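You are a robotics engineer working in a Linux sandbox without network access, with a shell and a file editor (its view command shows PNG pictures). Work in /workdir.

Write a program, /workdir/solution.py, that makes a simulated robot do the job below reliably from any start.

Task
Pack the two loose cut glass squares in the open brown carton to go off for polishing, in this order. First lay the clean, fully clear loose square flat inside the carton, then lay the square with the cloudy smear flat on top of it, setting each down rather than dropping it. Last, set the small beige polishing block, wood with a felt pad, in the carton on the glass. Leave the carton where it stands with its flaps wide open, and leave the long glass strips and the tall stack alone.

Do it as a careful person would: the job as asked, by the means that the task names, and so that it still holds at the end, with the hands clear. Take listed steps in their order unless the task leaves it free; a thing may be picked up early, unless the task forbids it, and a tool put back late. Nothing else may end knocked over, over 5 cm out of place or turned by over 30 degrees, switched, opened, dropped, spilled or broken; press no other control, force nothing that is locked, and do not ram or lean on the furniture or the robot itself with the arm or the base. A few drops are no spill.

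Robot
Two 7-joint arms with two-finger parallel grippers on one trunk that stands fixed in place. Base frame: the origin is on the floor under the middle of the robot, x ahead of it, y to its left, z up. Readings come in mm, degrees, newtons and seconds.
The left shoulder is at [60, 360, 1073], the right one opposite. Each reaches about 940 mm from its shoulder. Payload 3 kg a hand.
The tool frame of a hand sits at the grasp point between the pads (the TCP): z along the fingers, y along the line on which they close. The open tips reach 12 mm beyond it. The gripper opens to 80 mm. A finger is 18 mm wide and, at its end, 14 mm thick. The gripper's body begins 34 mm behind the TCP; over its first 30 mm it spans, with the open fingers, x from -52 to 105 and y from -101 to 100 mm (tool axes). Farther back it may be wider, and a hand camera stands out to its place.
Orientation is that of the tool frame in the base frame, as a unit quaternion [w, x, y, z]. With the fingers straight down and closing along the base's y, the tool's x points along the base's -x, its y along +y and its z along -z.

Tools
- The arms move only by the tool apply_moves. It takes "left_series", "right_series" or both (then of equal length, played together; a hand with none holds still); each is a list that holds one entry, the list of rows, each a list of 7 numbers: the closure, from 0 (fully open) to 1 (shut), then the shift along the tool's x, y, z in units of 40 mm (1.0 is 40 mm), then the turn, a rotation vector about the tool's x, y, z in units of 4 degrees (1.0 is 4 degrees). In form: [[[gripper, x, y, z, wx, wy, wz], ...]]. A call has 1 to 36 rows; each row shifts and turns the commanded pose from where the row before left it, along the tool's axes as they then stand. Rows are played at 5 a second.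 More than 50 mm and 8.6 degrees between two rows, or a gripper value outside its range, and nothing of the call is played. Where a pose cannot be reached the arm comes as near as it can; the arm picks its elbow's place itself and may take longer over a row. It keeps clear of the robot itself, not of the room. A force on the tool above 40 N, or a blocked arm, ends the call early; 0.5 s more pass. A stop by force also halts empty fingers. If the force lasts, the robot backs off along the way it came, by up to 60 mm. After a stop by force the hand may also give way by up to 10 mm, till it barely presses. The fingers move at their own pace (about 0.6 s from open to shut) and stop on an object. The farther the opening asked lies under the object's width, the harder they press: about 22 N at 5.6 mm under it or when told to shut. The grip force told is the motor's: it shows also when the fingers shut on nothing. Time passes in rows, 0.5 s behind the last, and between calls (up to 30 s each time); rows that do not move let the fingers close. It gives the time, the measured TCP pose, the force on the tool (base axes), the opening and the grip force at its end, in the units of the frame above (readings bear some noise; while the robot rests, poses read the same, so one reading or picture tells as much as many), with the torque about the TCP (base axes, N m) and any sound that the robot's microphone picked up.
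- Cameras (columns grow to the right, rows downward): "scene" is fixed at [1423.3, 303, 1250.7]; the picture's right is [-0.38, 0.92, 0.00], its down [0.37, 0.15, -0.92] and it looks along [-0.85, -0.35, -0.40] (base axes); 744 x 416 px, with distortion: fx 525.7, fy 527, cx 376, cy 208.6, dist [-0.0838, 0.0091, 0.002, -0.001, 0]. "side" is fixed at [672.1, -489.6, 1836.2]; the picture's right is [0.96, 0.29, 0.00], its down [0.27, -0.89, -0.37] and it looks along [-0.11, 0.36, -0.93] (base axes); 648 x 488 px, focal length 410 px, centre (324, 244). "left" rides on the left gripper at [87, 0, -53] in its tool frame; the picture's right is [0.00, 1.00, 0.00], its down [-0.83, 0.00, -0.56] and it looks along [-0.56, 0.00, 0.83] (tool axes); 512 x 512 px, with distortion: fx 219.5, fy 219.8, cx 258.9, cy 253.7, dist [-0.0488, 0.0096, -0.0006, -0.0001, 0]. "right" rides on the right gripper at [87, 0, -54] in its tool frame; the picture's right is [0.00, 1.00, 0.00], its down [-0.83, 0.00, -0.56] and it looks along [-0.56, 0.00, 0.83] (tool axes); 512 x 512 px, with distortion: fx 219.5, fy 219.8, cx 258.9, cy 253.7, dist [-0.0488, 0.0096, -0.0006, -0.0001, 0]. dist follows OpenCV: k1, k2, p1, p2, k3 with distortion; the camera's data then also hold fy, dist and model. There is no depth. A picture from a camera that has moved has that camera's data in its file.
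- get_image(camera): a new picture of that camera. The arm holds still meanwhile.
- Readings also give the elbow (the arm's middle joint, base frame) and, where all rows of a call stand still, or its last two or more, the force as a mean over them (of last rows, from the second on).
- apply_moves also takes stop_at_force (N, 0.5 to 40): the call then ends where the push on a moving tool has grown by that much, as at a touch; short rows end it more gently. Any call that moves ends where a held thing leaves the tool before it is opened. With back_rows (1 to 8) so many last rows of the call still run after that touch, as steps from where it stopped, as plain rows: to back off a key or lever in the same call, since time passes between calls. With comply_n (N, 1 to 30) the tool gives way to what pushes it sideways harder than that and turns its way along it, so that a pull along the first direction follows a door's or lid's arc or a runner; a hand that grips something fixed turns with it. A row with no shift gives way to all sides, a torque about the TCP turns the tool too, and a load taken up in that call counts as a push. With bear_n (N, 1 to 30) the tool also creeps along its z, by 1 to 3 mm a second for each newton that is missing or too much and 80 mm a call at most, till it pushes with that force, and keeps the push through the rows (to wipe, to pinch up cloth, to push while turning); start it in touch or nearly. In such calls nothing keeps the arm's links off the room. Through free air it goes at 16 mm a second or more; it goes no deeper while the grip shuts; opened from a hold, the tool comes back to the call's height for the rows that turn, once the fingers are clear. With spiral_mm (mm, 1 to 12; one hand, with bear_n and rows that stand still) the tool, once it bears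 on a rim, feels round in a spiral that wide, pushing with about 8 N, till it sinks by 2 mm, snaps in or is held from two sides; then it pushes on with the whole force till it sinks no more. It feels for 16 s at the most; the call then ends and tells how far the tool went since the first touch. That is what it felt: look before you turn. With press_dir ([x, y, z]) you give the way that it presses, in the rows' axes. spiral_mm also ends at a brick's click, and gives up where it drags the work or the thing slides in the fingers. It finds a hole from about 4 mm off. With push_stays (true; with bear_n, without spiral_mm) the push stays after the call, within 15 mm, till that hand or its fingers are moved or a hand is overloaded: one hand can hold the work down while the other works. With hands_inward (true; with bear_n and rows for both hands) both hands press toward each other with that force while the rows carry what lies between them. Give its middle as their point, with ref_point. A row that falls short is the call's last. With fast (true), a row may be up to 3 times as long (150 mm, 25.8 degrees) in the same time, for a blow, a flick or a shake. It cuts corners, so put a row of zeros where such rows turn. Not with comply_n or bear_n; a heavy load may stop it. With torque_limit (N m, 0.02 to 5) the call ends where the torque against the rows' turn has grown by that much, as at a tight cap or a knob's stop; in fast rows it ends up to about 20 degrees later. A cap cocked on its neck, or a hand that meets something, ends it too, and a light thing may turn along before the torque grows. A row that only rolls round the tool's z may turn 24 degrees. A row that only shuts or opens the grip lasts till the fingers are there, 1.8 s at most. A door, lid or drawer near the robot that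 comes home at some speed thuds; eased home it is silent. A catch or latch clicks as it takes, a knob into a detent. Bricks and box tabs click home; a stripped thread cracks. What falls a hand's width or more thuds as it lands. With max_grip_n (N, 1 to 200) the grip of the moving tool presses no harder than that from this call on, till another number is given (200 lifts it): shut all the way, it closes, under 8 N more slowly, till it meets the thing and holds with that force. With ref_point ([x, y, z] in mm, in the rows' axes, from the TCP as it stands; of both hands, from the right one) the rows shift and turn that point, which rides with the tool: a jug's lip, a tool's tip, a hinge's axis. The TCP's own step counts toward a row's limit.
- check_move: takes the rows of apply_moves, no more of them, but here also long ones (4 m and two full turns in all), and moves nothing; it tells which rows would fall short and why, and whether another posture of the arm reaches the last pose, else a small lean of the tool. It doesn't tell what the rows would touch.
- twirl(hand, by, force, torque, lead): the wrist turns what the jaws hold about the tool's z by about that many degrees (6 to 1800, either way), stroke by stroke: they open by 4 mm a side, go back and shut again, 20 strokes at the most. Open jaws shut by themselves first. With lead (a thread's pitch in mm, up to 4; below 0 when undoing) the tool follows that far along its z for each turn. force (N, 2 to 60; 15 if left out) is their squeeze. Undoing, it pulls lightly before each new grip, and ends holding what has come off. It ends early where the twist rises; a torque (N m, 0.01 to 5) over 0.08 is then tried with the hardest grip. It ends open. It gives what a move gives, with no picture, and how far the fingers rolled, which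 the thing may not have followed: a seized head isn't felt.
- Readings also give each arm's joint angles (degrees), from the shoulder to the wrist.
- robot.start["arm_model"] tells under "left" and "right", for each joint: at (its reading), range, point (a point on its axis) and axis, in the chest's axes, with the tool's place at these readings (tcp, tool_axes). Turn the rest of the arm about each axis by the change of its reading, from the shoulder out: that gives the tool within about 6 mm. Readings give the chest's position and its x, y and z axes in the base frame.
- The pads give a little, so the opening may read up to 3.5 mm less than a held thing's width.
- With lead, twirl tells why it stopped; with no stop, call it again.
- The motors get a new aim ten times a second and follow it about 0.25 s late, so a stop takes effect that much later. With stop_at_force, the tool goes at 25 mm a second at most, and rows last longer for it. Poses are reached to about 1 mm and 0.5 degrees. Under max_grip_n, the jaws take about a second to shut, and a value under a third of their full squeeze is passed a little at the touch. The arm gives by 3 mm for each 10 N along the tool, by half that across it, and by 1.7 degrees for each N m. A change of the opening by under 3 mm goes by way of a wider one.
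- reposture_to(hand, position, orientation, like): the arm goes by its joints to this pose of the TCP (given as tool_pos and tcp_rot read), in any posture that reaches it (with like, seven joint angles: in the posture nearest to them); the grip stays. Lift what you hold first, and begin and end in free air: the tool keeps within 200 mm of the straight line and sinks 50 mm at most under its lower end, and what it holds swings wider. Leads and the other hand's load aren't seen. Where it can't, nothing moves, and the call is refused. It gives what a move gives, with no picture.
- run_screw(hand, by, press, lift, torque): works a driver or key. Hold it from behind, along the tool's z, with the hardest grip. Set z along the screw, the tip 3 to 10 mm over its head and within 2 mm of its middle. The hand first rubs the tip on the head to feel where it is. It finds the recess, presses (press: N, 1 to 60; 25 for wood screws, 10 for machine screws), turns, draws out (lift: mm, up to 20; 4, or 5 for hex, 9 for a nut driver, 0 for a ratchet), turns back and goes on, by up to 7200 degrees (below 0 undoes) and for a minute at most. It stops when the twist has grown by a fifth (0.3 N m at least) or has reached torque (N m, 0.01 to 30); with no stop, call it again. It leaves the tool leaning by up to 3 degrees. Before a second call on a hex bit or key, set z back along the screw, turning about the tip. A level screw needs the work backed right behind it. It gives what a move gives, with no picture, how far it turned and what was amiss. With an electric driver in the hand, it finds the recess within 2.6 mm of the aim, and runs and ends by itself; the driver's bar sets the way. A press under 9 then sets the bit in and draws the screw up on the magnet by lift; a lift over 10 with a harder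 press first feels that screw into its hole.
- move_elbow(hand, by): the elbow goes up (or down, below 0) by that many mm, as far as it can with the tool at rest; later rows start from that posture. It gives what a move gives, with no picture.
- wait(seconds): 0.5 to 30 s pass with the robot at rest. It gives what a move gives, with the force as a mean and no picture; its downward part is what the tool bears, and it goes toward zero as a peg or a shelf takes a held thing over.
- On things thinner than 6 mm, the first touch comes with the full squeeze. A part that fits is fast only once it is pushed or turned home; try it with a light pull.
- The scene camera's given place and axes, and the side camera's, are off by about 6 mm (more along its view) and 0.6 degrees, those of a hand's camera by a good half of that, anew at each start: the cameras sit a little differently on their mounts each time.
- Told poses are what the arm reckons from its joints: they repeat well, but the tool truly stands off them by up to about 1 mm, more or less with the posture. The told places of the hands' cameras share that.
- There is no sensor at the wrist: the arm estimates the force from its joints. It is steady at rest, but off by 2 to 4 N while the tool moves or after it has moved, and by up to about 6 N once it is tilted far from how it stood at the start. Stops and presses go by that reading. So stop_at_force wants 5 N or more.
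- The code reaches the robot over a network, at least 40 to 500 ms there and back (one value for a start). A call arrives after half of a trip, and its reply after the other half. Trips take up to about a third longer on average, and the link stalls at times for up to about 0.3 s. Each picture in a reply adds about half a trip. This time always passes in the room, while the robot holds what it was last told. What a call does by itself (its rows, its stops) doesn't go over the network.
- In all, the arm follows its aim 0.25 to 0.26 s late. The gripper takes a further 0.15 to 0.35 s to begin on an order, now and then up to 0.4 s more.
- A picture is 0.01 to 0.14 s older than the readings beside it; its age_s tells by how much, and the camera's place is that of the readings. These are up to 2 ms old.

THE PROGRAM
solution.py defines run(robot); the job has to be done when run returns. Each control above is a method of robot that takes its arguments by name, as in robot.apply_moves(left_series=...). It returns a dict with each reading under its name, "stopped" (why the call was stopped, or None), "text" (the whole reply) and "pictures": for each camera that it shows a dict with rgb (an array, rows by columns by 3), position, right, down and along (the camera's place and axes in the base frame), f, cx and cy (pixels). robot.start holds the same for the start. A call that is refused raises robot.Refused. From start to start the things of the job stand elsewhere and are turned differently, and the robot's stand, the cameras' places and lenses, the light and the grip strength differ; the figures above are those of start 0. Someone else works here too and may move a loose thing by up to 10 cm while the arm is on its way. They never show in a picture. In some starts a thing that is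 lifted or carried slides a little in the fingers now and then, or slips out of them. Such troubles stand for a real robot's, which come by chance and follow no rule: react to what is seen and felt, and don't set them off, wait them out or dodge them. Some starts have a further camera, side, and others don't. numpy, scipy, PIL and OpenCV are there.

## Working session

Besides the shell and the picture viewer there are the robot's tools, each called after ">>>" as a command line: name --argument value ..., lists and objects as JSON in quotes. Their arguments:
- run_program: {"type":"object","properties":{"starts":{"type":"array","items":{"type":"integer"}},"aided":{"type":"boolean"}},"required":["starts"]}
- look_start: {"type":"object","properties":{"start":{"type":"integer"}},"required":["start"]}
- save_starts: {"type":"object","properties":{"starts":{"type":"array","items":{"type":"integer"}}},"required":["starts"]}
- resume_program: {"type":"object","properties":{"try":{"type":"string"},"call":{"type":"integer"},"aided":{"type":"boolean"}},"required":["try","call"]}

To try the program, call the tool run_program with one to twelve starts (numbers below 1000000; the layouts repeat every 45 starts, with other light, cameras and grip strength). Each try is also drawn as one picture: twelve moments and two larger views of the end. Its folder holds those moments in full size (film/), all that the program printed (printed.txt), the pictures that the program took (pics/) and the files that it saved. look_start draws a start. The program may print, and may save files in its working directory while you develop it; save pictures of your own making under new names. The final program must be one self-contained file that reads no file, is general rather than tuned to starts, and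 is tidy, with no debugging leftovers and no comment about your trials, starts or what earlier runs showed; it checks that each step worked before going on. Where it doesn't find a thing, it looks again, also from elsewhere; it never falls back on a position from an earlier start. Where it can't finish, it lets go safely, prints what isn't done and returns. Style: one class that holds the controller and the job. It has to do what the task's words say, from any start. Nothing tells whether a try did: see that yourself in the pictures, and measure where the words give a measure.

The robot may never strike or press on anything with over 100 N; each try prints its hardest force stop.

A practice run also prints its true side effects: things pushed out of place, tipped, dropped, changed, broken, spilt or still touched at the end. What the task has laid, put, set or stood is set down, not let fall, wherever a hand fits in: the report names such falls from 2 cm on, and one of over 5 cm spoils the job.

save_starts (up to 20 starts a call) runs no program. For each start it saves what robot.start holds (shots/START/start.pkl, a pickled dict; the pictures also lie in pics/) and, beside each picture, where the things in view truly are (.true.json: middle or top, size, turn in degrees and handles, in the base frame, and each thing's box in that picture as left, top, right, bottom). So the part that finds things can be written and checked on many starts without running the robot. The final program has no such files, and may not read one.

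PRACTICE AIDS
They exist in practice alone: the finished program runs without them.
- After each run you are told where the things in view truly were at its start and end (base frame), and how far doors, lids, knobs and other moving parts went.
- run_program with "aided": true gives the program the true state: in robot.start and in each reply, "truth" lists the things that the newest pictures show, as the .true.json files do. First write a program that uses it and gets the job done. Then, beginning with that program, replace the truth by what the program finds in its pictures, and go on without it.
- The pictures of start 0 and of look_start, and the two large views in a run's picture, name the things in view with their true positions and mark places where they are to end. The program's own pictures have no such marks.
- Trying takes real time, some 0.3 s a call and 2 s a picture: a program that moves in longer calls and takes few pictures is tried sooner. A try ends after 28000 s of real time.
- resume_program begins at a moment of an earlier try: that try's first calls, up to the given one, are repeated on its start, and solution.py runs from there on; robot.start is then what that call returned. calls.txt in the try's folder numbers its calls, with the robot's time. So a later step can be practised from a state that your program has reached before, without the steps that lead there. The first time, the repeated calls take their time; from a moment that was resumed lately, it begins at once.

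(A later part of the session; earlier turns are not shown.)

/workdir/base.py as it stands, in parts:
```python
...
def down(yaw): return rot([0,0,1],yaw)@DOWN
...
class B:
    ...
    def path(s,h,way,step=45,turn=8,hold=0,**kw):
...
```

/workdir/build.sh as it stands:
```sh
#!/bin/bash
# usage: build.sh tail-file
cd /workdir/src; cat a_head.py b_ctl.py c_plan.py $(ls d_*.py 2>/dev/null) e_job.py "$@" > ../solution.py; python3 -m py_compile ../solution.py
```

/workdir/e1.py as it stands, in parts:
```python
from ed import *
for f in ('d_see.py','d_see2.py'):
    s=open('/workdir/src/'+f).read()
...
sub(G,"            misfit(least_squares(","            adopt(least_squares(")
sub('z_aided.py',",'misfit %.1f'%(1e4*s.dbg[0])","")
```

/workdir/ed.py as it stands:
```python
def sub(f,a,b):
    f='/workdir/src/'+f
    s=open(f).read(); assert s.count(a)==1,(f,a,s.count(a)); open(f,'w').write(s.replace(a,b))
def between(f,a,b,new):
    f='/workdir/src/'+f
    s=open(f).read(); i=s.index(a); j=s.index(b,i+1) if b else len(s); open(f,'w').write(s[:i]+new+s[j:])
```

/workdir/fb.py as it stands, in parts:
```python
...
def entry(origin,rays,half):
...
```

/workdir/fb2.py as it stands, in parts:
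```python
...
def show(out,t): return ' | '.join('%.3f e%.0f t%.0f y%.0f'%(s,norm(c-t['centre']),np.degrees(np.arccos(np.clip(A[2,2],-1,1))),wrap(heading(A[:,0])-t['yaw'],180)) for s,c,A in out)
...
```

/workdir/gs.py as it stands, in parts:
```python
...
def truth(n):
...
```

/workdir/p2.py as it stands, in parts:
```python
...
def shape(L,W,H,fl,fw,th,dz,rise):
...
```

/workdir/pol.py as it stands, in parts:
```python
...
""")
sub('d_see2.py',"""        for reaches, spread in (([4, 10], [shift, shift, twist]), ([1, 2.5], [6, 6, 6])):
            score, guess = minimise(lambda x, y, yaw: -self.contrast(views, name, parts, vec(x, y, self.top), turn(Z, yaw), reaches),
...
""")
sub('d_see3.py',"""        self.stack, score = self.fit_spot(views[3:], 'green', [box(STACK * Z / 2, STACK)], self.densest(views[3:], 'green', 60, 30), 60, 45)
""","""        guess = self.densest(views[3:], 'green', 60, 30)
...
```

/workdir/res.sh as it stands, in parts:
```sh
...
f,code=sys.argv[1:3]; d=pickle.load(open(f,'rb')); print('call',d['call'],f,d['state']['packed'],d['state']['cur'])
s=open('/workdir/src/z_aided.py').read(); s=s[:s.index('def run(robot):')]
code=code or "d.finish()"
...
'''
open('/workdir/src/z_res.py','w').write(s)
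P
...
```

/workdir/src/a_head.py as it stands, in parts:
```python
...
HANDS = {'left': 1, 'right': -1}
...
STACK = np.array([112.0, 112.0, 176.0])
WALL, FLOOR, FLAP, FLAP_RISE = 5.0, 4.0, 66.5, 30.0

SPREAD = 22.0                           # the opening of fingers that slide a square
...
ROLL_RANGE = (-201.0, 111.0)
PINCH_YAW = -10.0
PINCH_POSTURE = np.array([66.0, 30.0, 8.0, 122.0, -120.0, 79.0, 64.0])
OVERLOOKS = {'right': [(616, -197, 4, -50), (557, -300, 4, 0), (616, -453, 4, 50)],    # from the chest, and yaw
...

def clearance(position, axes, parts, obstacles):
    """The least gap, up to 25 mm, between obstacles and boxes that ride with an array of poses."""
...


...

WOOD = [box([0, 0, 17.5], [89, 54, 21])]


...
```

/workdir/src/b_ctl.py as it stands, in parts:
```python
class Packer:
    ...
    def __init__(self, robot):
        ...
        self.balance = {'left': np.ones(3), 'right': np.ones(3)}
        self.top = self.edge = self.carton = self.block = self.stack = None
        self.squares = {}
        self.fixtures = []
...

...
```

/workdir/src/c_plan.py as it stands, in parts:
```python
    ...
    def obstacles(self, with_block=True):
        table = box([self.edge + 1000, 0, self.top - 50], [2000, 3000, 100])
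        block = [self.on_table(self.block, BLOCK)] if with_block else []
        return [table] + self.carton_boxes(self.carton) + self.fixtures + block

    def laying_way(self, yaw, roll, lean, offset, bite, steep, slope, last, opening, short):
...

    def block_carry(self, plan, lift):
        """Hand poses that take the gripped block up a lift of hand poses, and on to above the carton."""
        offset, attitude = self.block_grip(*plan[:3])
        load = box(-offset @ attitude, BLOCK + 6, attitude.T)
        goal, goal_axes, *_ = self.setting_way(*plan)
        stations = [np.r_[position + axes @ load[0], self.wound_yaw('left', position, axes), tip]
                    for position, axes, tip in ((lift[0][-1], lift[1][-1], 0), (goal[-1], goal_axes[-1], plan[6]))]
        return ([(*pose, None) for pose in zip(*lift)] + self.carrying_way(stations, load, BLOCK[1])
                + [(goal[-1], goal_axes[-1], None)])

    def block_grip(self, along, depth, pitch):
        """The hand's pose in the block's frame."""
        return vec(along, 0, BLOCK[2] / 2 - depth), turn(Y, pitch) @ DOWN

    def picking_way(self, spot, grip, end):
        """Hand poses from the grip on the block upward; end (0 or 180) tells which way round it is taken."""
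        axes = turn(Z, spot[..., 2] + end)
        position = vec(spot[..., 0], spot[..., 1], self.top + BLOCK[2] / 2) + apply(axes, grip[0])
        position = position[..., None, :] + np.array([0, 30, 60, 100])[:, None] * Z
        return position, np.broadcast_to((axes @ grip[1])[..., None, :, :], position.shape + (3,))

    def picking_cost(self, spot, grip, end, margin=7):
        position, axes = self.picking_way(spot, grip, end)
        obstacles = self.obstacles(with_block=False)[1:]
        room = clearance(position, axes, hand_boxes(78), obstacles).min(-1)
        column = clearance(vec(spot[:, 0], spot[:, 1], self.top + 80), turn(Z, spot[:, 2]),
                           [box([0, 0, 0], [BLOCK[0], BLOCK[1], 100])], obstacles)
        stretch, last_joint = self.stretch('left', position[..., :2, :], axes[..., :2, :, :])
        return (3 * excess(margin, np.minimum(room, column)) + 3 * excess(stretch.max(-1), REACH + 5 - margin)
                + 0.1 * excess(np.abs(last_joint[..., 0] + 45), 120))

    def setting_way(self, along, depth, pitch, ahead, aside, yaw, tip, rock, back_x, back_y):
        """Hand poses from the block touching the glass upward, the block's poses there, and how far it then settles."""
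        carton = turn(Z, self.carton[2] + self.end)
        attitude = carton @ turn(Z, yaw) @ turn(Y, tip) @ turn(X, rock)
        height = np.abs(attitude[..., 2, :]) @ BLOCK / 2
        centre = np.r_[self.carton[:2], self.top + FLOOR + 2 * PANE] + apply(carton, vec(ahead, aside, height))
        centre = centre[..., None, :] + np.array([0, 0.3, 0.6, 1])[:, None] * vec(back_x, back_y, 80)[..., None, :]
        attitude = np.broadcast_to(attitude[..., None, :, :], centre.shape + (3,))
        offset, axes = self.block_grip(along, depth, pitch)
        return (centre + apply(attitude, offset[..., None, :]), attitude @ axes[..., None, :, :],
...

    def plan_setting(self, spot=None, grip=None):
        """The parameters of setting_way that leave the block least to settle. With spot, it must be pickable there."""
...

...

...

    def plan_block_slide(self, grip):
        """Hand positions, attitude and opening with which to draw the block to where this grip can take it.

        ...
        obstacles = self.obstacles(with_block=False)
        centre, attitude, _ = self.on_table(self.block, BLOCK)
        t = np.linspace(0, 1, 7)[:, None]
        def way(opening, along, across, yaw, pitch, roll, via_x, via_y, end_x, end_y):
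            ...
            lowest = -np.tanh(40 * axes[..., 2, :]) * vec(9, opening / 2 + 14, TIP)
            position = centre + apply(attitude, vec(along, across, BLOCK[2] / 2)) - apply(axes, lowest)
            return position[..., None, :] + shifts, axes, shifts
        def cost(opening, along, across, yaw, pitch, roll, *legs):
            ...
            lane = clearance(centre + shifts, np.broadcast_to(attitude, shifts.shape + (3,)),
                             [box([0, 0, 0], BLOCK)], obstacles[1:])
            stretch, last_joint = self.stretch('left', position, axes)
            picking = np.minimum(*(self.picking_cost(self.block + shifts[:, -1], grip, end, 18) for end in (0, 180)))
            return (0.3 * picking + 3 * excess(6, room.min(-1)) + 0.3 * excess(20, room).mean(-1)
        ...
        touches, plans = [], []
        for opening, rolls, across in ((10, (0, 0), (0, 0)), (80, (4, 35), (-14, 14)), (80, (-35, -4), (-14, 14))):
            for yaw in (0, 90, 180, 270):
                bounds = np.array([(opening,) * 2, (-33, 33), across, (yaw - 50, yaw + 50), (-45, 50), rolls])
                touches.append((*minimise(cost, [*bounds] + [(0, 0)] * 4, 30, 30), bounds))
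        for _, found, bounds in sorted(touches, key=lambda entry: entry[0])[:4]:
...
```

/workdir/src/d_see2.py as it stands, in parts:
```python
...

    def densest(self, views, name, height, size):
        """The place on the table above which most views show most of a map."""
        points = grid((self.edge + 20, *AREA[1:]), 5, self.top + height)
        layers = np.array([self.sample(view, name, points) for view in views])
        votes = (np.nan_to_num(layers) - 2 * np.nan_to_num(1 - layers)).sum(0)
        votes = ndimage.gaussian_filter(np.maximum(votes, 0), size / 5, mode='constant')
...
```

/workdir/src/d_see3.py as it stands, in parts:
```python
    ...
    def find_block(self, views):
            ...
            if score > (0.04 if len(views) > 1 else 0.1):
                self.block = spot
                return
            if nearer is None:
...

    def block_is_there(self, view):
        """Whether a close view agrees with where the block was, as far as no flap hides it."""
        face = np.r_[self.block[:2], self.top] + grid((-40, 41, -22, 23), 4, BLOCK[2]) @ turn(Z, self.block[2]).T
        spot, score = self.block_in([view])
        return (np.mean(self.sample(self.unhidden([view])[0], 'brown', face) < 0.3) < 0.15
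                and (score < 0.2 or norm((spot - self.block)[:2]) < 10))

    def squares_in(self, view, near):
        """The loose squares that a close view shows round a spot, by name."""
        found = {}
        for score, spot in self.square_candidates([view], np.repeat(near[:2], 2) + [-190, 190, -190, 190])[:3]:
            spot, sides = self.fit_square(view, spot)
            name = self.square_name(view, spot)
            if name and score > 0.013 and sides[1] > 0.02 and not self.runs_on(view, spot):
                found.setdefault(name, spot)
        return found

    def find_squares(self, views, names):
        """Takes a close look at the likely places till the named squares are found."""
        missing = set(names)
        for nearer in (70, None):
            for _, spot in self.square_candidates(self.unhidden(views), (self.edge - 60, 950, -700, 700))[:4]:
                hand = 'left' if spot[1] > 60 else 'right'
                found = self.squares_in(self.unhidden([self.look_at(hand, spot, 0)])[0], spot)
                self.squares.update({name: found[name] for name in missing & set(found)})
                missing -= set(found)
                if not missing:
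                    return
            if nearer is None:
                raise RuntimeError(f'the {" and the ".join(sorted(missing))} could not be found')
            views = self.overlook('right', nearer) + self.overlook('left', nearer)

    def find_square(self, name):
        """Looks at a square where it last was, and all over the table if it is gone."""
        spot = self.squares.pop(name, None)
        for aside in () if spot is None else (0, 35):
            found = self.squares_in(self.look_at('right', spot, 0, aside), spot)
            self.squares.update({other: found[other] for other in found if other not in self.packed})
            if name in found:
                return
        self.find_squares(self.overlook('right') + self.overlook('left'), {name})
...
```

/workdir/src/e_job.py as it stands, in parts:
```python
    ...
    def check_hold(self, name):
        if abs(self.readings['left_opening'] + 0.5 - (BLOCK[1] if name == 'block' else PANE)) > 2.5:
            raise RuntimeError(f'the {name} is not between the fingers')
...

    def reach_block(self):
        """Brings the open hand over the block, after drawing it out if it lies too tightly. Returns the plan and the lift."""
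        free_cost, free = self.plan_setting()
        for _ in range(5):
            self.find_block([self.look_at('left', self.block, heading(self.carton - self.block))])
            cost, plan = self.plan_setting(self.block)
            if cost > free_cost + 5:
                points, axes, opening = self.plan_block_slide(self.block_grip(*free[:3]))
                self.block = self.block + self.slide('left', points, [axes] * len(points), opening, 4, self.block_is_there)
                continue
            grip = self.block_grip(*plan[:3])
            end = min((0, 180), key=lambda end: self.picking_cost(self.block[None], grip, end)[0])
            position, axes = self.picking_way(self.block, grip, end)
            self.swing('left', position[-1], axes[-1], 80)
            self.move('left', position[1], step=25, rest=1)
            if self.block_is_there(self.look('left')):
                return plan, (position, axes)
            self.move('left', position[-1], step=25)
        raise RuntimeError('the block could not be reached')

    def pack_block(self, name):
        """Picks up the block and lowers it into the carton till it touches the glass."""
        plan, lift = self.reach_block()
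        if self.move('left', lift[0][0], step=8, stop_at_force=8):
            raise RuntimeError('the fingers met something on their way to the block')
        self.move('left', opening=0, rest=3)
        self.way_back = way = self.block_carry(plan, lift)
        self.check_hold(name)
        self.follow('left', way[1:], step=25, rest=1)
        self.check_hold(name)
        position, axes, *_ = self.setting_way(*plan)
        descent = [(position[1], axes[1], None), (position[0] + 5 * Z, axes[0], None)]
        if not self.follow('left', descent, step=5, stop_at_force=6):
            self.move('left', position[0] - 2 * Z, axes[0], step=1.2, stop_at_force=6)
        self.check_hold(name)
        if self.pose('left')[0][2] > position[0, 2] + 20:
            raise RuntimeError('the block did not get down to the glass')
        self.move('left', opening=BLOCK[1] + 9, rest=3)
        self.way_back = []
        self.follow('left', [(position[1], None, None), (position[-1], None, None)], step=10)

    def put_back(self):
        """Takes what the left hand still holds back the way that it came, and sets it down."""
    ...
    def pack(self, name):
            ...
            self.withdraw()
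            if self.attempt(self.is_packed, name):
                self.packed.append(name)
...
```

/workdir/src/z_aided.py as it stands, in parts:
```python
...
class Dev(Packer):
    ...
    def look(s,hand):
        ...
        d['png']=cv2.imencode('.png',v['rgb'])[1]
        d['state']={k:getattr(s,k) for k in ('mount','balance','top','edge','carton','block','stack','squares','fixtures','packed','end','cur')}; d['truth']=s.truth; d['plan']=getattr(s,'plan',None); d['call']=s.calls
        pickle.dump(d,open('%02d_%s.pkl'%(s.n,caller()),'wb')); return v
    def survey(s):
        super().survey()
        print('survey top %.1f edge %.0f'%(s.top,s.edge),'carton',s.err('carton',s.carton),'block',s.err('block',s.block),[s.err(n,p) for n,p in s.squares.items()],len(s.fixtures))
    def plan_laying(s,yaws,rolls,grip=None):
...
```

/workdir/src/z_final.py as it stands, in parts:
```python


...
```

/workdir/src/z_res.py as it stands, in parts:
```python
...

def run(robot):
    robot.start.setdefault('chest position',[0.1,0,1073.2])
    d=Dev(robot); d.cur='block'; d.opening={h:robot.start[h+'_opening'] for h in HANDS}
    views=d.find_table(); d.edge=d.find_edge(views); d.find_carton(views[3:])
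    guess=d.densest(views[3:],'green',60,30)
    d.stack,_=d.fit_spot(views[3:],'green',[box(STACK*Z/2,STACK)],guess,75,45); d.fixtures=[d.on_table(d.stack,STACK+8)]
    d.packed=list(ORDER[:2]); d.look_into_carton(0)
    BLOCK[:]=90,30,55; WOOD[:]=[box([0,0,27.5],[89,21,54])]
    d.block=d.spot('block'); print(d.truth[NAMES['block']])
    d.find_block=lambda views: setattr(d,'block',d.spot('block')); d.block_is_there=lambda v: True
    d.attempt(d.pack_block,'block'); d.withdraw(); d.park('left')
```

```bash
cd /workdir && python3 - <<'E'
from ed import sub,between
A='a_head.py'
sub(A,"WALL, FLOOR, FLAP, FLAP_RISE = 5.0, 4.0, 66.5, 30.0\n","WALL, FLOOR, FLAP, FLAP_RISE = 5.0, 4.0, 66.5, 30.0\n")
sub(A,"PINCH_YAW = -10.0\n","LIFT = np.array([0, 30, 60, 100])[:, None] * Z\nPINCH_YAW = -10.0\n")
sub(A,'''def clearance(''','''def entry(origin, rays, solid):
    """How far along rays a box is met; endless where it is missed."""
    centre, axes, half = solid
    rays = rays @ axes + 1e-9
    middle, width = np.moveaxis([(centre - origin) @ axes / rays, half / np.abs(rays)], -1, 1).copy()
    enter, leave = (middle - width).max(0), (middle + width).min(0)
    return np.where(enter < leave, enter, np.inf)


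def clearance(''')
sub(A,'''WOOD = [box([0, 0, 17.5], [89, 54, 21])]
''','''WOOD = [box([0, 0, 17.5], [89, 54, 21])]                                             # from the block's foot
WOOD_AND_FELT = [box([0, 0, 3.5], [88, 53, 22]), box([0, 0, -11.5], [90, 55, 7])]    # from its middle

# The ways that the block can lie, each with the quarter turn that it needs next: onto its end, or from there onto its felt.
LIES = ([(np.eye(3), 0)] + [(turn(X, roll), -90) for roll in (90, 180, 270)]
        + [(turn(Z, yaw) @ turn(Y, 90), 90) for yaw in (0, 180)])
''')
B='b_ctl.py'
sub(B,"self.carton = self.block = self.stack = None\n","self.carton = self.block = self.stack = self.free_spot = None\n        self.astray = False     # the block has left its place and has not been set down in the carton\n        self.tip = 0            # the quarter turn that it needs\n")
C='c_plan.py'
sub(C,'''        block = [self.on_table(self.block, BLOCK)] if with_block else []
        return [table] + self.carton_boxes(self.carton) + self.fixtures + block
''','''        return [table] + self.carton_boxes(self.carton) + self.fixtures + [self.block] * with_block
''')
between(C,"    def block_carry(","    def plan_block_slide(",'''    def block_carry(self, plan, lift):
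        """Hand poses that take the gripped block up a lift of hand poses, and on to above where it is set down."""
        offset, attitude = self.block_grip(*plan[:3])
        load = box(-offset @ attitude, 2 * self.block[2] + 6, attitude.T)
        goal, goal_axes, *_ = self.setting_way(*plan)
        stations = [np.r_[position + axes @ load[0], self.wound_yaw('left', position, axes), tip]
                    for position, axes, tip in ((lift[0][-1], lift[1][-1], 0), (goal[-1], goal_axes[-1], plan[6]))]
        return ([(*pose, None) for pose in zip(*lift)] + self.carrying_way(stations, load, self.block_opening(0))
                + [(goal[-1], goal_axes[-1], None)])

    def block_grip(self, along, depth, pitch):
        """The hand's pose in the frame of the block as it lies."""
        return vec(along, 0, self.block[2][2] - depth), turn(Y, pitch) @ DOWN

    def block_opening(self, spare=None):
        """The opening round the block. Unless told, there is as much to spare as its pick allows."""
        return 2 * self.block[2][1] + ((12 if self.astray else 25) if spare is None else spare)

    def picking_way(self, shift, grip, end):
        """Hand poses from the grip on the block, shifted from where it lies, upward; end (0 or 180) is the way round."""
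        axes = self.block[1] @ turn(Z, end)
        position = (self.block[0] + shift + apply(axes, grip[0]))[..., None, :] + LIFT
        return position, np.broadcast_to((axes @ grip[1])[..., None, :, :], position.shape + (3,))

    def picking_costs(self, shift, grip, margin=7):
        """How ill the block can be picked up, for each way round that suits the turn that it needs."""
        centre, attitude, half = self.block
        obstacles, raised = self.obstacles(with_block=False)[1:], centre + shift[:, None] + LIFT[1:]
        column = clearance(raised, np.broadcast_to(attitude, raised.shape + (3,)), [box([0, 0, 0], 2 * half)], obstacles)
        costs = []
        for end in (0,) if self.tip > 0 else (0, 180):
            position, axes = self.picking_way(shift, grip, end)
            room = clearance(position, axes, hand_boxes(self.block_opening() - 2), obstacles)
            stretch, last_joint = self.stretch('left', position[..., :2, :], axes[..., :2, :, :])
            costs.append(3 * excess(margin - 4 * self.astray, np.minimum(room.min(-1), column.min(-1)))
                         + 3 * excess(stretch.max(-1), REACH + 5 - margin) + 0.1 * excess(np.abs(last_joint[:, 0] + 45), 120))
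        return np.array(costs)

    def setting_way(self, along, depth, pitch, ahead, aside, yaw, tip, rock, back_x, back_y):
        """Hand poses from the block touching down upward, the block's poses there, and how far it then settles.

        It goes on the glass, or on the free spot of the table while it still needs turning.
        """
        spot, floor = (self.free_spot, 0) if self.tip else (self.carton + self.end * Z, FLOOR + 2 * PANE)
        attitude = turn(Z, spot[2] + yaw) @ turn(Y, tip) @ turn(X, rock)
        height = np.abs(attitude[..., 2, :]) @ self.block[2]
        centre = np.r_[spot[:2], self.top + floor] + apply(turn(Z, spot[2]), vec(ahead, aside, height))
        centre = centre[..., None, :] + np.array([0, 0.3, 0.6, 1])[:, None] * vec(back_x, back_y, 80)[..., None, :]
        attitude = np.broadcast_to(attitude[..., None, :, :], centre.shape + (3,))
        offset, axes = self.block_grip(along, depth, pitch)
        return (centre + apply(attitude, offset[..., None, :]), attitude @ axes[..., None, :, :],
                centre, attitude, (height - BLOCK[2] / 2) * (self.tip == 0))

    def plan_setting(self, pickable):
        """The cost and the parameters of setting_way that leave the block least to settle, if asked with a grip that can
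        take it where it lies. A block that has no room for its quarter turn is first only moved."""
        obstacles = self.obstacles(with_block=False) + [self.on_table(self.carton, [140, 124, FLOOR + 2 * PANE])]
        half = self.block[2]
        block, ground = box([0, 0, 0], 2 * half), box(-(half[2] + 44) * Z, [600, 600, 100])

        def cost(*values):
            along, depth, pitch, ahead, aside, _, _, rock, back_x, back_y = values
            position, axes, centre, attitude, settle = self.setting_way(*values)
            room = np.minimum(clearance(position, axes, hand_boxes(self.block_opening(9)), obstacles),
                              clearance(centre, attitude, [block], obstacles[1:-1]) - 1.5).min(-1)
            stretch, last_joint = self.stretch('left', position, axes)
            grip = self.block_grip(along, depth, pitch)
            palm = clearance(*grip, hand_boxes(0)[:5], [block, ground])
            total = (settle + 5 * excess(3, np.minimum(room, palm)) + 3 * excess(stretch.max(-1), REACH)
                     + 0.03 * excess(stretch.max(-1), 690) + 1.2 * excess(8, depth) + 0.03 * np.abs(pitch)
                     + 0.1 * np.abs(along) + 0.2 * np.abs(rock) + 0.03 * np.hypot(ahead - 8, aside)
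                     + 0.02 * np.hypot(back_x, back_y) + 0.02 * excess(np.abs(last_joint[:, 0] + 45), 100))
            return total + self.picking_costs(np.zeros((len(along), 3)), grip).min(0) if pickable else total

        if self.tip:
            choices = [(10 * (tip == 0), [(yaw - 15, yaw + 15), (tip, tip), (0, 0)]) for yaw in (90, 270) for tip in (self.tip, 0)]
        else:
            choices = [(0, [(yaw - 35, yaw + 35), (-32, 32), (-12, 12)]) for yaw in range(30, 360, 60)]
        grips = [(-0.71 * half[0], 0.71 * half[0]), (1, 12), (-50, 50)]
        plans = [(handicap, minimise(cost, grips + [(-18, 30), (-25, 25)] + attitudes + [(-50, 20), (-40, 40)], 50, 80))
                 for handicap, attitudes in choices]
        return min(plans, key=lambda entry: entry[0] + entry[1][0])[1]

''')
sub(C,"centre, attitude, _ = self.on_table(self.block, BLOCK)","centre, attitude, half = self.block")
sub(C,"vec(along, across, BLOCK[2] / 2))","vec(along, across, half[2]))")
sub(C,"                             [box([0, 0, 0], BLOCK)], obstacles[1:])","                             [box([0, 0, 0], 2 * half)], obstacles[1:])")
sub(C,"picking = np.minimum(*(self.picking_cost(self.block + shifts[:, -1], grip, end, 18) for end in (0, 180)))","picking = self.picking_costs(shifts[:, -1], grip, 18).min(0)")
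sub(C,'''        for opening, rolls, across in ((10, (0, 0), (0, 0)), (80, (4, 35), (-14, 14)), (80, (-35, -4), (-14, 14))):
            for yaw in (0, 90, 180, 270):
                bounds = np.array([(opening,) * 2, (-33, 33), across, (yaw - 50, yaw + 50), (-45, 50), rolls])
''','''        along, across = np.outer(half[:2] - 12.5, [-1, 1])
        for opening, rolls, share in ((10, (0, 0), 0), (80, (4, 35), 1), (80, (-35, -4), 1)):
            for yaw in (0, 90, 180, 270):
                bounds = np.array([(opening,) * 2, along, share * across, (yaw - 50, yaw + 50), (-45, 50), rolls])
''')
D='d_see.py'
sub(D,'''    def densest(self, views, name, height, size):
        """The place on the table above which most views show most of a map."""''','''    def densest(self, views, name, height, size, veto=2):
        """The place on the table above which most views show most of a map; a view that doesn't counts veto times."""''')
sub(D,"(np.nan_to_num(layers) - 2 * np.nan_to_num(1 - layers))","(np.nan_to_num(layers) - veto * np.nan_to_num(1 - layers))")
D='d_see3.py'
sub(D,"                self.block = spot\n","                self.block = self.on_table(spot, BLOCK)\n")
between(D,"    def block_is_there(","    def squares_in(",'''    def block_is_there(self, view):
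        """Whether a close view agrees with where the upright block was, as far as no flap hides it."""
        centre, axes, half = self.block
        face = centre + grid((-40, 41, -22, 23), 4, half[2]) @ axes.T
        spot, score = self.block_in([view])
        return self.astray or (np.mean(self.sample(self.unhidden([view])[0], 'brown', face) < 0.3) < 0.15
                               and (score < 0.2 or norm((spot - centre)[:2]) < 10))

    def block_match(self, view, centre, axes, reaches):
        """How well an array of the block's poses agrees with the edges in a view, and with what is wood and what is felt."""
        eye, pairs = self.camera(view)[0], np.array(probes(WOOD_AND_FELT, reaches))
        points = centre[:, None] + pairs[:, None] @ np.swapaxes(axes, 1, 2)
        origin = (eye - centre)[:, None] @ axes
        wood, felt = (entry(origin, pairs[:, None] - origin, part) for part in WOOD_AND_FELT)
        cover = np.min([entry(eye, points[0] - eye, part) for part in self.carton_boxes(self.carton)], 0)
        kind = (wood < felt) * 1 - (felt < wood)
        grey, brown = (self.sample(view, name, points) for name in ('grey', 'brown'))
        edge = np.minimum(1, np.abs(grey[0] - grey[1]) / 0.4 + np.abs(brown[0] - brown[1])) - 0.15
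        wrong = np.select([kind > 0, kind < 0], [1 - brown, brown]).mean(0)
        return np.nan_to_num((np.minimum(wood, felt)[0] < cover + 0.02) * ((kind[0] != kind[1]) * edge - wrong)).mean(-1)

    def fit_fallen_block(self, views, guess):
        """The score and the pose of the block near a guess, on any of its faces or leaning on something."""
        obstacles = self.obstacles(with_block=False)[1:]

        def pose(x, y, yaw, pitch, roll):
            axes = turn(Z, yaw) @ turn(Y, pitch) @ turn(X, roll)
            inside = (np.abs(vec(x - self.carton[0], y - self.carton[1], 0) @ turn(Z, self.carton[2])) < CARTON / 2).all(-1)
            return vec(x, y, self.top + inside * (FLOOR + 2 * PANE) + np.abs(axes[..., 2, :]) @ BLOCK / 2), axes

        def cost(*values):
            centre, axes = pose(*values)
            room = clearance(centre, axes, [box([0, 0, 0], BLOCK)], obstacles)
            tilt = np.degrees(np.arccos(np.minimum(1, np.abs(axes[:, 2]).max(-1))))
            unlikely = np.minimum(tilt, excess(room, 2)) + excess(-2, room) + 0.1 * tilt
            return 0.005 * unlikely - np.mean([self.block_match(view, centre, axes, reaches) for view in views], 0)

        attitudes = [(0, roll) for roll in range(0, 181, 45)] + [(45, 0), (90, 0), (45, 180)]
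        fits = [(0, np.r_[guess[:2], yaw, attitude]) for yaw in (0, 90, 180, 270) for attitude in attitudes]
        for reaches, spread in (([4], [45, 45, 50, 8, 8]), ([1.5, 3], [10, 10, 12, 15, 15])):
            fits = [minimise(cost, np.column_stack([near - spread, near + spread]), 20, 25) for _, near in fits]
            fits = sorted(fits, key=lambda entry: entry[0])[:5]
        return -fits[0][0], *pose(*fits[0][1])

    def find_fallen_block(self):
        """Looks for the block from three sides, on the table and in the carton, and notes how it lies."""
        views, fits = self.overlook('left'), [(0, None, None)]
        for guess in self.densest(self.unhidden(views), 'brown', 20, 15, veto=0), self.carton:
            with suppress(RuntimeError):
                close = [self.look_at('left', guess, self.bearing('left', guess) + aside) for aside in (60, -45, -150)]
                fits.append(self.fit_fallen_block(views + close, guess))
            if fits[-1][0] > 0.25:
                break
        score, centre, axes = max(fits, key=lambda entry: entry[0])
        if score < 0.14:
            raise RuntimeError('the block was not found')
        lie, self.tip = max(LIES, key=lambda entry: axes[2] @ entry[0][:, 2] + 0.25 * (entry[1] == 0))
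        self.block = box(centre, BLOCK @ np.abs(lie), axes @ lie)
        self.astray = self.tip != 0 or centre[2] > self.top + BLOCK[2] / 2 + 7
        self.find_free_spot()

    def find_free_spot(self):
        points = grid((self.edge + 90, 800, 150, 650), 20, self.top).reshape(-1, 3)
        room = np.min([norm(excess(np.abs((points - centre) @ axes), half))
                       for centre, axes, half in self.obstacles(with_block=False)[1:]], 0)
        best = points[np.argmax(np.minimum(room, 230) - 0.3 * norm(points - self.shoulder['left']))]
        self.free_spot = np.r_[best[:2], self.bearing('left', best)]

''')
J='e_job.py'
sub(J,"(BLOCK[1] if name == 'block' else PANE)","(self.block_opening(0) if name == 'block' else PANE)")
between(J,"    def reach_block(","    def put_back(",'''    def reach_block(self):
        """Brings the open hand over the block, after drawing it out if it lies too tightly. Returns the plan and the lift."""
        for _ in range(5):
            if self.astray:
                self.find_fallen_block()
            if not self.astray:
                self.find_block([self.look_at('left', self.block[0], heading(self.carton - self.block[0]))])
            (free_cost, free), (cost, plan) = self.plan_setting(pickable=False), self.plan_setting(pickable=True)
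            if cost > free_cost + 5:
                points, axes, opening = self.plan_block_slide(self.block_grip(*free[:3]))
                shift = self.slide('left', points, [axes] * len(points), opening, 4, self.block_is_there)
                self.block = self.block[0] + shift, *self.block[1:]
                continue
            grip = self.block_grip(*plan[:3])
            position, axes = self.picking_way(0, grip, 180 * self.picking_costs(np.zeros((1, 3)), grip).argmin())
            self.swing('left', position[-1], axes[-1], self.block_opening())
            self.move('left', position[1], step=25, rest=1)
            if self.block_is_there(self.look('left')):
                return plan, (position, axes)
            self.move('left', position[-1], step=25)
        raise RuntimeError('the block could not be reached')

    def pack_block(self, name):
        """Picks up the block and lowers it onto the glass till it touches. One that fell over goes onto the table first."""
        plan, lift = self.reach_block()
        self.astray = True
        if self.move('left', lift[0][0], step=8, stop_at_force=8):
            raise RuntimeError('the fingers met something on their way to the block')
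        self.move('left', opening=0, rest=3)
        self.way_back = way = self.block_carry(plan, lift)
        self.check_hold(name)
        self.follow('left', way[1:], step=25, rest=1)
        self.check_hold(name)
        position, axes, *_ = self.setting_way(*plan)
        descent = [(position[1], axes[1], None), (position[0] + 5 * Z, axes[0], None)]
        if not self.follow('left', descent, step=5, stop_at_force=6):
            self.move('left', position[0] - 2 * Z, axes[0], step=1.2, stop_at_force=6)
        self.check_hold(name)
        if self.pose('left')[0][2] > position[0, 2] + 20:
            raise RuntimeError('the block did not get all the way down')
        self.move('left', opening=self.block_opening(9), rest=3)
        self.way_back, self.astray = [], self.tip != 0
        self.follow('left', [(position[1], None, None), (position[-1], None, None)], step=10)

''')
sub(J,"            if self.attempt(self.is_packed, name):","            if self.attempt(self.is_packed, name) and not self.astray:")
Z='z_aided.py'
sub(Z,"s.err('block',s.block),[","s.err('block',s.bspot()),[")
sub(Z,"    def survey(s):","    def bspot(s): return np.r_[s.block[0][:2],heading(s.block[1][:,0])]\n    def survey(s):")
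between(Z,"    def plan_setting(","    def find_square(",'''    def plan_setting(s,pickable):
        c,p=super().plan_setting(pickable); print('setting %.1f'%c,pickable,p); return c,p
    def plan_block_slide(s,grip):
        r=super().plan_block_slide(grip); print('block slide',r[0].ravel(),r[2]); return r
    def fit_fallen_block(s,views,guess):
        t0=time.time(); sc,c,A=super().fit_fallen_block(views,guess); t=s.truth.get(NAMES['block'])
        print('fallen %.3f'%sc,c,'tilt %.0f'%np.degrees(np.arccos(np.clip(A[2,2],-1,1))),t and (c-t['centre'],t['tilt'],t['foot_top_z']),'%.0fs'%(time.time()-t0),'#',s.n); return sc,c,A
''')
sub(Z,"'packed','end','cur')}","'packed','end','cur','astray','tip','free_spot')}")
E
./build.sh z_final.py && cat > t.py <<'E'
from fb2 import *
import os
def one(run):
    P,V,t=load(run); t0=time.time()
    g=P.densest(P.unhidden(V[2:5]),'brown',20,15,veto=0); inside=t['foot_top_z'][0]>805
    a=P.fit_fallen_block(V[2:] if not inside else V,g if not inside else P.carton); dt=time.time()-t0
    b=P.fit_fallen_block(V[:5],g if inside else P.carton)
    return f"{run} tilt {t['tilt']} {dt:.0f}s {show([a],t)}  other {show([b],t)}"
from multiprocessing import Pool
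for l in Pool(2).imap(one,RUNS): print(l,flush=True)
E
OMP_NUM_THREADS=1 OPENBLAS_NUM_THREADS=1 python3 t.py
```

```text
Traceback (most recent call last):
  File "<stdin>", line 127, in <module>
  File "/workdir/ed.py", line 3, in sub
    s=open(f).read(); assert s.count(a)==1,(f,a,s.count(a)); open(f,'w').write(s.replace(a,b))
                             ^^^^^^^^^^^^^
AssertionError: ('/workdir/src/d_see.py', '    def densest(self, views, name, height, size):\n        """The place on the table above which most views show most of a map."""', 0)
multiprocessing.pool.RemoteTraceback: 
"""
Traceback (most recent call last):
  File "/workdir/t.py", line 5, in one
    g=P.densest(P.unhidden(V[2:5]),'brown',20,15,veto=0); inside=t['foot_top_z'][0]>805
TypeError: Packer.densest() got an unexpected keyword argument 'veto'
"""

The above exception was the direct cause of the following exception:

Traceback (most recent call last):
  File "/workdir/t.py", line 10, in <module>
    for l in Pool(2).imap(one,RUNS): print(l,flush=True)
             ~~~~~~~~~~~~^^^^^^^^^^
TypeError: Packer.densest() got an unexpected keyword argument 'veto'
```

```bash
cd /workdir && python3 - <<'E'
from ed import sub,between
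D='d_see2.py'
sub(D,'''    def densest(self, views, name, height, size):
        """The place on the table above which most views show most of a map."""''','''    def densest(self, views, name, height, size, veto=2):
        """The place on the table above which most views show most of a map; a view that doesn't counts veto times."""''')
sub(D,"(np.nan_to_num(layers) - 2 * np.nan_to_num(1 - layers))","(np.nan_to_num(layers) - veto * np.nan_to_num(1 - layers))")
D='d_see3.py'
sub(D,"                self.block = spot\n","                self.block = self.on_table(spot, BLOCK)\n")
between(D,"    def block_is_there(","    def squares_in(",'''    def block_is_there(self, view):
        """Whether a close view agrees with where the upright block was, as far as no flap hides it."""
        centre, axes, half = self.block
        face = centre + grid((-40, 41, -22, 23), 4, half[2]) @ axes.T
        spot, score = self.block_in([view])
        return self.astray or (np.mean(self.sample(self.unhidden([view])[0], 'brown', face) < 0.3) < 0.15
                               and (score < 0.2 or norm((spot - centre)[:2]) < 10))

    def block_match(self, view, centre, axes, reaches):
        """How well an array of the block's poses agrees with the edges in a view, and with what is wood and what is felt."""
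        eye, pairs = self.camera(view)[0], np.array(probes(WOOD_AND_FELT, reaches))
        points = centre[:, None] + pairs[:, None] @ np.swapaxes(axes, 1, 2)
        origin = (eye - centre)[:, None] @ axes
        wood, felt = (entry(origin, pairs[:, None] - origin, part) for part in WOOD_AND_FELT)
        cover = np.min([entry(eye, points[0] - eye, part) for part in self.carton_boxes(self.carton)], 0)
        kind = (wood < felt) * 1 - (felt < wood)
        grey, brown = (self.sample(view, name, points) for name in ('grey', 'brown'))
        edge = np.minimum(1, np.abs(grey[0] - grey[1]) / 0.4 + np.abs(brown[0] - brown[1])) - 0.15
        wrong = np.select([kind > 0, kind < 0], [1 - brown, brown]).mean(0)
        return np.nan_to_num((np.minimum(wood, felt)[0] < cover + 0.02) * ((kind[0] != kind[1]) * edge - wrong)).mean(-1)

    def fit_fallen_block(self, views, guess):
        """The score and the pose of the block near a guess, on any of its faces or leaning on something."""
        obstacles = self.obstacles(with_block=False)[1:]

        def pose(x, y, yaw, pitch, roll):
            axes = turn(Z, yaw) @ turn(Y, pitch) @ turn(X, roll)
            inside = (np.abs(vec(x - self.carton[0], y - self.carton[1], 0) @ turn(Z, self.carton[2])) < CARTON / 2).all(-1)
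            return vec(x, y, self.top + inside * (FLOOR + 2 * PANE) + np.abs(axes[..., 2, :]) @ BLOCK / 2), axes

        def cost(*values):
            centre, axes = pose(*values)
            room = clearance(centre, axes, [box([0, 0, 0], BLOCK)], obstacles)
            tilt = np.degrees(np.arccos(np.minimum(1, np.abs(axes[:, 2]).max(-1))))
            unlikely = np.minimum(tilt, excess(room, 2)) + excess(-2, room) + 0.1 * tilt
            return 0.005 * unlikely - np.mean([self.block_match(view, centre, axes, reaches) for view in views], 0)

        attitudes = [(0, roll) for roll in range(0, 181, 45)] + [(45, 0), (90, 0), (45, 180)]
        fits = [(0, np.r_[guess[:2], yaw, attitude]) for yaw in (0, 90, 180, 270) for attitude in attitudes]
        for reaches, spread in (([4], [45, 45, 50, 8, 8]), ([1.5, 3], [10, 10, 12, 15, 15])):
            fits = [minimise(cost, np.column_stack([near - spread, near + spread]), 20, 25) for _, near in fits]
            fits = sorted(fits, key=lambda entry: entry[0])[:5]
        return -fits[0][0], *pose(*fits[0][1])

    def find_fallen_block(self):
        """Looks for the block from three sides, on the table and in the carton, and notes how it lies."""
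        views, fits = self.overlook('left'), [(0, None, None)]
        for guess in self.densest(self.unhidden(views), 'brown', 20, 15, veto=0), self.carton:
            with suppress(RuntimeError):
                close = [self.look_at('left', guess, self.bearing('left', guess) + aside) for aside in (60, -45, -150)]
                fits.append(self.fit_fallen_block(views + close, guess))
            if fits[-1][0] > 0.25:
                break
        score, centre, axes = max(fits, key=lambda entry: entry[0])
        if score < 0.14:
            raise RuntimeError('the block was not found')
        lie, self.tip = max(LIES, key=lambda entry: axes[2] @ entry[0][:, 2] + 0.25 * (entry[1] == 0))
        self.block = box(centre, BLOCK @ np.abs(lie), axes @ lie)
        self.astray = self.tip != 0 or centre[2] > self.top + BLOCK[2] / 2 + 7
        self.find_free_spot()

    def find_free_spot(self):
        points = grid((self.edge + 90, 800, 150, 650), 20, self.top).reshape(-1, 3)
        room = np.min([norm(excess(np.abs((points - centre) @ axes), half))
                       for centre, axes, half in self.obstacles(with_block=False)[1:]], 0)
        best = points[np.argmax(np.minimum(room, 230) - 0.3 * norm(points - self.shoulder['left']))]
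        self.free_spot = np.r_[best[:2], self.bearing('left', best)]

''')
J='e_job.py'
sub(J,"(BLOCK[1] if name == 'block' else PANE)","(self.block_opening(0) if name == 'block' else PANE)")
between(J,"    def reach_block(","    def put_back(",'''    def reach_block(self):
        """Brings the open hand over the block, after drawing it out if it lies too tightly. Returns the plan and the lift."""
        for _ in range(5):
            if self.astray:
                self.find_fallen_block()
            if not self.astray:
                self.find_block([self.look_at('left', self.block[0], heading(self.carton - self.block[0]))])
            (free_cost, free), (cost, plan) = self.plan_setting(pickable=False), self.plan_setting(pickable=True)
            if cost > free_cost + 5:
                points, axes, opening = self.plan_block_slide(self.block_grip(*free[:3]))
                shift = self.slide('left', points, [axes] * len(points), opening, 4, self.block_is_there)
                self.block = self.block[0] + shift, *self.block[1:]
                continue
            grip = self.block_grip(*plan[:3])
            position, axes = self.picking_way(0, grip, 180 * self.picking_costs(np.zeros((1, 3)), grip).argmin())
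            self.swing('left', position[-1], axes[-1], self.block_opening())
            self.move('left', position[1], step=25, rest=1)
            if self.block_is_there(self.look('left')):
                return plan, (position, axes)
            self.move('left', position[-1], step=25)
        raise RuntimeError('the block could not be reached')

    def pack_block(self, name):
        """Picks up the block and lowers it onto the glass till it touches. One that fell over goes onto the table first."""
        plan, lift = self.reach_block()
        self.astray = True
        if self.move('left', lift[0][0], step=8, stop_at_force=8):
            raise RuntimeError('the fingers met something on their way to the block')
        self.move('left', opening=0, rest=3)
        self.way_back = way = self.block_carry(plan, lift)
        self.check_hold(name)
        self.follow('left', way[1:], step=25, rest=1)
        self.check_hold(name)
        position, axes, *_ = self.setting_way(*plan)
        descent = [(position[1], axes[1], None), (position[0] + 5 * Z, axes[0], None)]
        if not self.follow('left', descent, step=5, stop_at_force=6):
            self.move('left', position[0] - 2 * Z, axes[0], step=1.2, stop_at_force=6)
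        self.check_hold(name)
        if self.pose('left')[0][2] > position[0, 2] + 20:
            raise RuntimeError('the block did not get all the way down')
        self.move('left', opening=self.block_opening(9), rest=3)
        self.way_back, self.astray = [], self.tip != 0
        self.follow('left', [(position[1], None, None), (position[-1], None, None)], step=10)

''')
sub(J,"            if self.attempt(self.is_packed, name):","            if self.attempt(self.is_packed, name) and not self.astray:")
Z='z_aided.py'
sub(Z,"s.err('block',s.block),[","s.err('block',s.bspot()),[")
sub(Z,"    def survey(s):","    def bspot(s): return np.r_[s.block[0][:2],heading(s.block[1][:,0])]\n    def survey(s):")
between(Z,"    def plan_setting(","    def find_square(",'''    def plan_setting(s,pickable):
        c,p=super().plan_setting(pickable); print('setting %.1f'%c,pickable,p); return c,p
    def plan_block_slide(s,grip):
        r=super().plan_block_slide(grip); print('block slide',r[0].ravel(),r[2]); return r
    def fit_fallen_block(s,views,guess):
        t0=time.time(); sc,c,A=super().fit_fallen_block(views,guess); t=s.truth.get(NAMES['block'])
        print('fallen %.3f'%sc,c,'tilt %.0f'%np.degrees(np.arccos(np.clip(A[2,2],-1,1))),t and (c-t['centre'],t['tilt'],t['foot_top_z']),'%.0fs'%(time.time()-t0),'#',s.n); return sc,c,A
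''')
sub(Z,"'packed','end','cur')}","'packed','end','cur','astray','tip','free_spot')}")
E
./build.sh z_final.py; OMP_NUM_THREADS=1 OPENBLAS_NUM_THREADS=1 python3 t.py
```

```text
047_start146 tilt 45 12s 0.226 e2 t43 y1  other 0.091 e90 t7 y-47
047_start200 tilt 180 12s 0.382 e0 t180 y0  other 0.104 e286 t34 y-59
047_start201 tilt 138 16s 0.220 e1 t139 y1  other 0.019 e139 t159 y-66
047_start202 tilt 90 12s 0.223 e1 t91 y3  other 0.133 e171 t9 y80
047_start203 tilt 180 12s 0.420 e1 t179 y0  other 0.070 e239 t7 y19
047_start204 tilt 45 16s 0.320 e1 t44 y1  other 0.019 e549 t94 y46
047_start205 tilt 90 12s 0.257 e2 t91 y0  other 0.108 e222 t7 y47
047_start206 tilt 180 12s 0.414 e1 t179 y0  other 0.038 e203 t16 y-48
047_start207 tilt 90 12s 0.319 e2 t91 y0  other 0.094 e125 t27 y59
047_start208 tilt 90 12s 0.275 e1 t90 y-0  other 0.106 e132 t4 y50
047_start209 tilt 0 16s 0.352 e1 t2 y-1  other 0.101 e111 t172 y-1
047_start211 tilt 180 16s 0.342 e3 t178 y0  other -0.010 e121 t103 y-5
```

```bash
cd /workdir && cat > t.py <<'E'
from fb2 import *
import os
np.set_printoptions(precision=1,suppress=True,linewidth=200)
def state(run):
    P,V,t=load(run); f=f'v/{run}.fit'
    if not os.path.exists(f):
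        g=P.densest(P.unhidden(V[2:5]),'brown',20,15,veto=0); inside=t['foot_top_z'][0]>805
        pickle.dump(P.fit_fallen_block(V[2:] if not inside else V,g if not inside else P.carton),open(f,'wb'))
    _,centre,axes=pickle.load(open(f,'rb'))
    lie,P.tip=max(LIES,key=lambda entry: axes[2] @ entry[0][:, 2] + 0.25 * (entry[1] == 0))
    P.block=box(centre,BLOCK@np.abs(lie),axes@lie); P.astray=True; P.find_free_spot(); return P,t
def one(run):
    P,t=state(run); (fc,f),(c,p)=P.plan_setting(False),P.plan_setting(True)
    s=f"{run} tilt {t['tilt']} in {t['foot_top_z'][0]>805} tip {P.tip} free {P.free_spot} fc {fc:.1f} {f}\n      c {c:.1f} {p}"
    if c>fc+5:
        pts,A,op=P.plan_block_slide(P.block_grip(*f[:3])); s+=f'\n      slide {pts[1]-pts[0]} {pts[2]-pts[0]} op {op}'
    return s
if __name__=='__main__':
    from multiprocessing import Pool
    for l in Pool(2).imap(one,RUNS): print(l,flush=True)
E
cp t.py fb3.py; OMP_NUM_THREADS=1 OPENBLAS_NUM_THREADS=1 python3 t.py
```

```text
multiprocessing.pool.RemoteTraceback: 
"""
Traceback (most recent call last):
  File "/workdir/t.py", line 13, in one
    P,t=state(run); (fc,f),(c,p)=P.plan_setting(False),P.plan_setting(True)
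        ~~~~~^^^^^
  File "/workdir/t.py", line 10, in state
    lie,P.tip=max(LIES,key=lambda entry: axes[2] @ entry[0][:, 2] + 0.25 * (entry[1] == 0))
              ~~~^^^^^^^^^^^^^^^^^^^^^^^^^^^^^^^^^^^^^^^^^^^^^^^^^^^^^^^^^^^^^^^^^^^^^^^^^^
  File "/workdir/t.py", line 10, in <lambda>
    lie,P.tip=max(LIES,key=lambda entry: axes[2] @ entry[0][:, 2] + 0.25 * (entry[1] == 0))
                                                   ~~~~~~~~^^^^^^
IndexError: too many indices for array: array is 1-dimensional, but 2 were indexed
"""

The above exception was the direct cause of the following exception:

Traceback (most recent call last):
  File "/workdir/t.py", line 20, in <module>
    for l in Pool(2).imap(one,RUNS): print(l,flush=True)
             ~~~~~~~~~~~~^^^^^^^^^^
IndexError: too many indices for array: array is 1-dimensional, but 2 were indexed
```

```bash
cd /workdir && sed -i 's/max(LIES/max(S.LIES/' t.py && cp t.py fb3.py && sed -i 's/def entry(/def first_hit(/' src/a_head.py && sed -i 's/(entry(origin/(first_hit(origin/; s/\[entry(eye/[first_hit(eye/' src/d_see3.py && ./build.sh z_final.py && OMP_NUM_THREADS=1 OPENBLAS_NUM_THREADS=1 python3 t.py
```

```text
047_start146 tilt 45 in False tip 0 free [590.  350.   -1.1] fc 16.1 [-20.4   8.   11.9 -14.2  -0.2 242.1  16.    0.    0.7  -0.1]
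      c 17.2 [-19.6   7.8  11.3 -12.4  -1.8 245.   17.2   0.1 -10.3  13.9]
047_start200 tilt 180 in False tip -90 free [641.  470.   10.7] fc 2.2 [  8.5   8.   43.7   8.    0.  279.9 -90.    0.   -0.   -0. ]
      c 0.0 [  0.   11.2  -0.    8.   -0.  276.    0.    0.   -0.    0. ]
047_start201 tilt 138 in True tip -90 free [590.  350.   -1.1] fc 2.2 [  8.5   8.   43.7   8.    0.  279.9 -90.    0.   -0.   -0. ]
      c 38.4 [-31.9   1.    8.8   8.   -0.  269.5   0.    0.    0.   -0. ]
      slide [-16.4  -1.4   0. ] [-19.3 -34.2   0. ] op 80.0
047_start202 tilt 90 in False tip 90 free [640.  530.   16.3] fc 1.4 [ -2.4   9.7 -37.5   8.    0.  280.9  90.    0.    0.   -0. ]
      c 0.0 [  0.   10.    0.    8.    0.  272.2   0.    0.    0.    0. ]
047_start203 tilt 180 in False tip -90 free [640. 350.  -1.] fc 2.2 [  8.5   8.   43.7   8.    0.  279.9 -90.    0.   -0.   -0. ]
      c 3.6 [ 21.2   8.   50.    8.   -0.  282.3 -90.    0.    0.   -0. ]
047_start204 tilt 45 in True tip 0 free [590.  430.    7.5] fc 6.0 [ 13.6   7.9   9.   -0.5  -2.9 268.5  -4.7   0.    0.7  12.2]
      c 19.0 [-15.7   8.  -11.2   1.9  -6.5 275.9  16.5   0.    2.7  -0.5]
      slide [  0.6 -13.7   0. ] [-14.1 -11.6   0. ] op 10.0
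047_start205 tilt 90 in False tip -90 free [540.  550.   21.6] fc 2.2 [  8.5   8.   43.7   8.    0.  263.3 -90.    0.    0.   -0. ]
      c 26.7 [ 31.9   1.   37.3   8.    0.  260.9 -90.    0.   -0.   -0. ]
      slide [-14.9  45.7   0. ] [-18.5  53.6   0. ] op 10.0
047_start206 tilt 180 in False tip -90 free [590.  350.   -1.1] fc 2.2 [  8.5   8.   43.7   8.    0.  279.9 -90.    0.   -0.   -0. ]
      c 4.6 [ 31.2   9.4  50.    8.   -0.  283.1 -90.    0.   -0.    0. ]
047_start207 tilt 90 in False tip -90 free [590.  550.   19.7] fc 2.2 [  8.5   8.   43.7   8.    0.  263.3 -90.    0.    0.   -0. ]
      c 2.3 [ -1.7   6.7  22.4   8.    0.  258.4   0.    0.    0.   -0. ]
047_start208 tilt 90 in False tip -90 free [590.  350.   -1.1] fc 2.2 [  8.5   8.   43.7   8.    0.  263.3 -90.    0.    0.   -0. ]
      c 9.8 [  7.5   1.1  24.3   8.    0.  270.4   0.    0.   -0.    0. ]
      slide [-19.4   7.1   0. ] [-27.7   9.6   0. ] op 10.0
047_start209 tilt 0 in True tip 0 free [541.  510.   17.3] fc 5.4 [ 14.9   8.    8.7   6.1  -2.7 269.2  -4.5   0.    1.2  -0.6]
      c 6.5 [  0.3   3.8   3.9   7.  -10.9 270.1   1.3  -0.    0.2   1.4]
047_start211 tilt 180 in True tip -90 free [540.  630.   29.4] fc 2.2 [  8.5   8.   43.7   8.    0.  279.9 -90.    0.   -0.   -0. ]
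      c 32.6 [  0.   12.    2.2   8.    0.  260.5   0.    0.   -0.    0. ]
      slide [26.9  5.3  0. ] [38.2  7.2  0. ] op 10.0
```

```bash
cd /workdir && python3 - <<'E'
from ed import sub
sub('c_plan.py',"0.02 * excess(np.abs(last_joint[:, 0] + 45), 100))\n            return total +","0.02 * excess(np.abs(last_joint[:, 0] + 45), 100)\n                     + 0.4 * excess(10, room) * (self.tip != 0))\n            return total +")
E
cat > mkfall.sh <<'E'
#!/bin/bash
# builds a tail that resumes any of the dropped-block runs at its LANDED call
cd /workdir
python3 - <<'P'
s=open('/workdir/src/z_aided.py').read(); s=s[:s.index('def run(robot):')]
s+='''
def run(robot):
    import glob,re
    best=None
    for log in glob.glob('/workdir/runs/*/log.txt'):
        for m in re.finditer(r'LANDED.*# (\\d+) call',open(log).read()):
            old=pickle.load(open(glob.glob(log[:-7]+'%02d_*.pkl'%int(m.group(1)))[0],'rb'))
            e=norm(old['pose'][0]-robot.start['left_tool_pos'])
            if best is None or e<best[0]: best=e,old,log
    e,old,log=best; print('resume',log,e)
    robot.start.setdefault('chest position',[0.1,0,1073.2])
    d=Dev(robot); d.truth={**old['truth'],**d.truth}
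    for k,x in old['state'].items(): setattr(d,k,x)
    if len(np.shape(d.block[0]))==0: d.block=d.on_table(d.block,BLOCK)
    d.opening={h:robot.start[h+'_opening'] for h in HANDS}; d.astray=True
    d.attempt(d.pack,'block'); d.park('left')
    print('end t',d.readings['t'],'calls',d.calls)
'''
open('/workdir/src/z_res.py','w').write(s)
P
./build.sh z_res.py
E
chmod +x mkfall.sh; ./mkfall.sh
```

```text
(no output)
```

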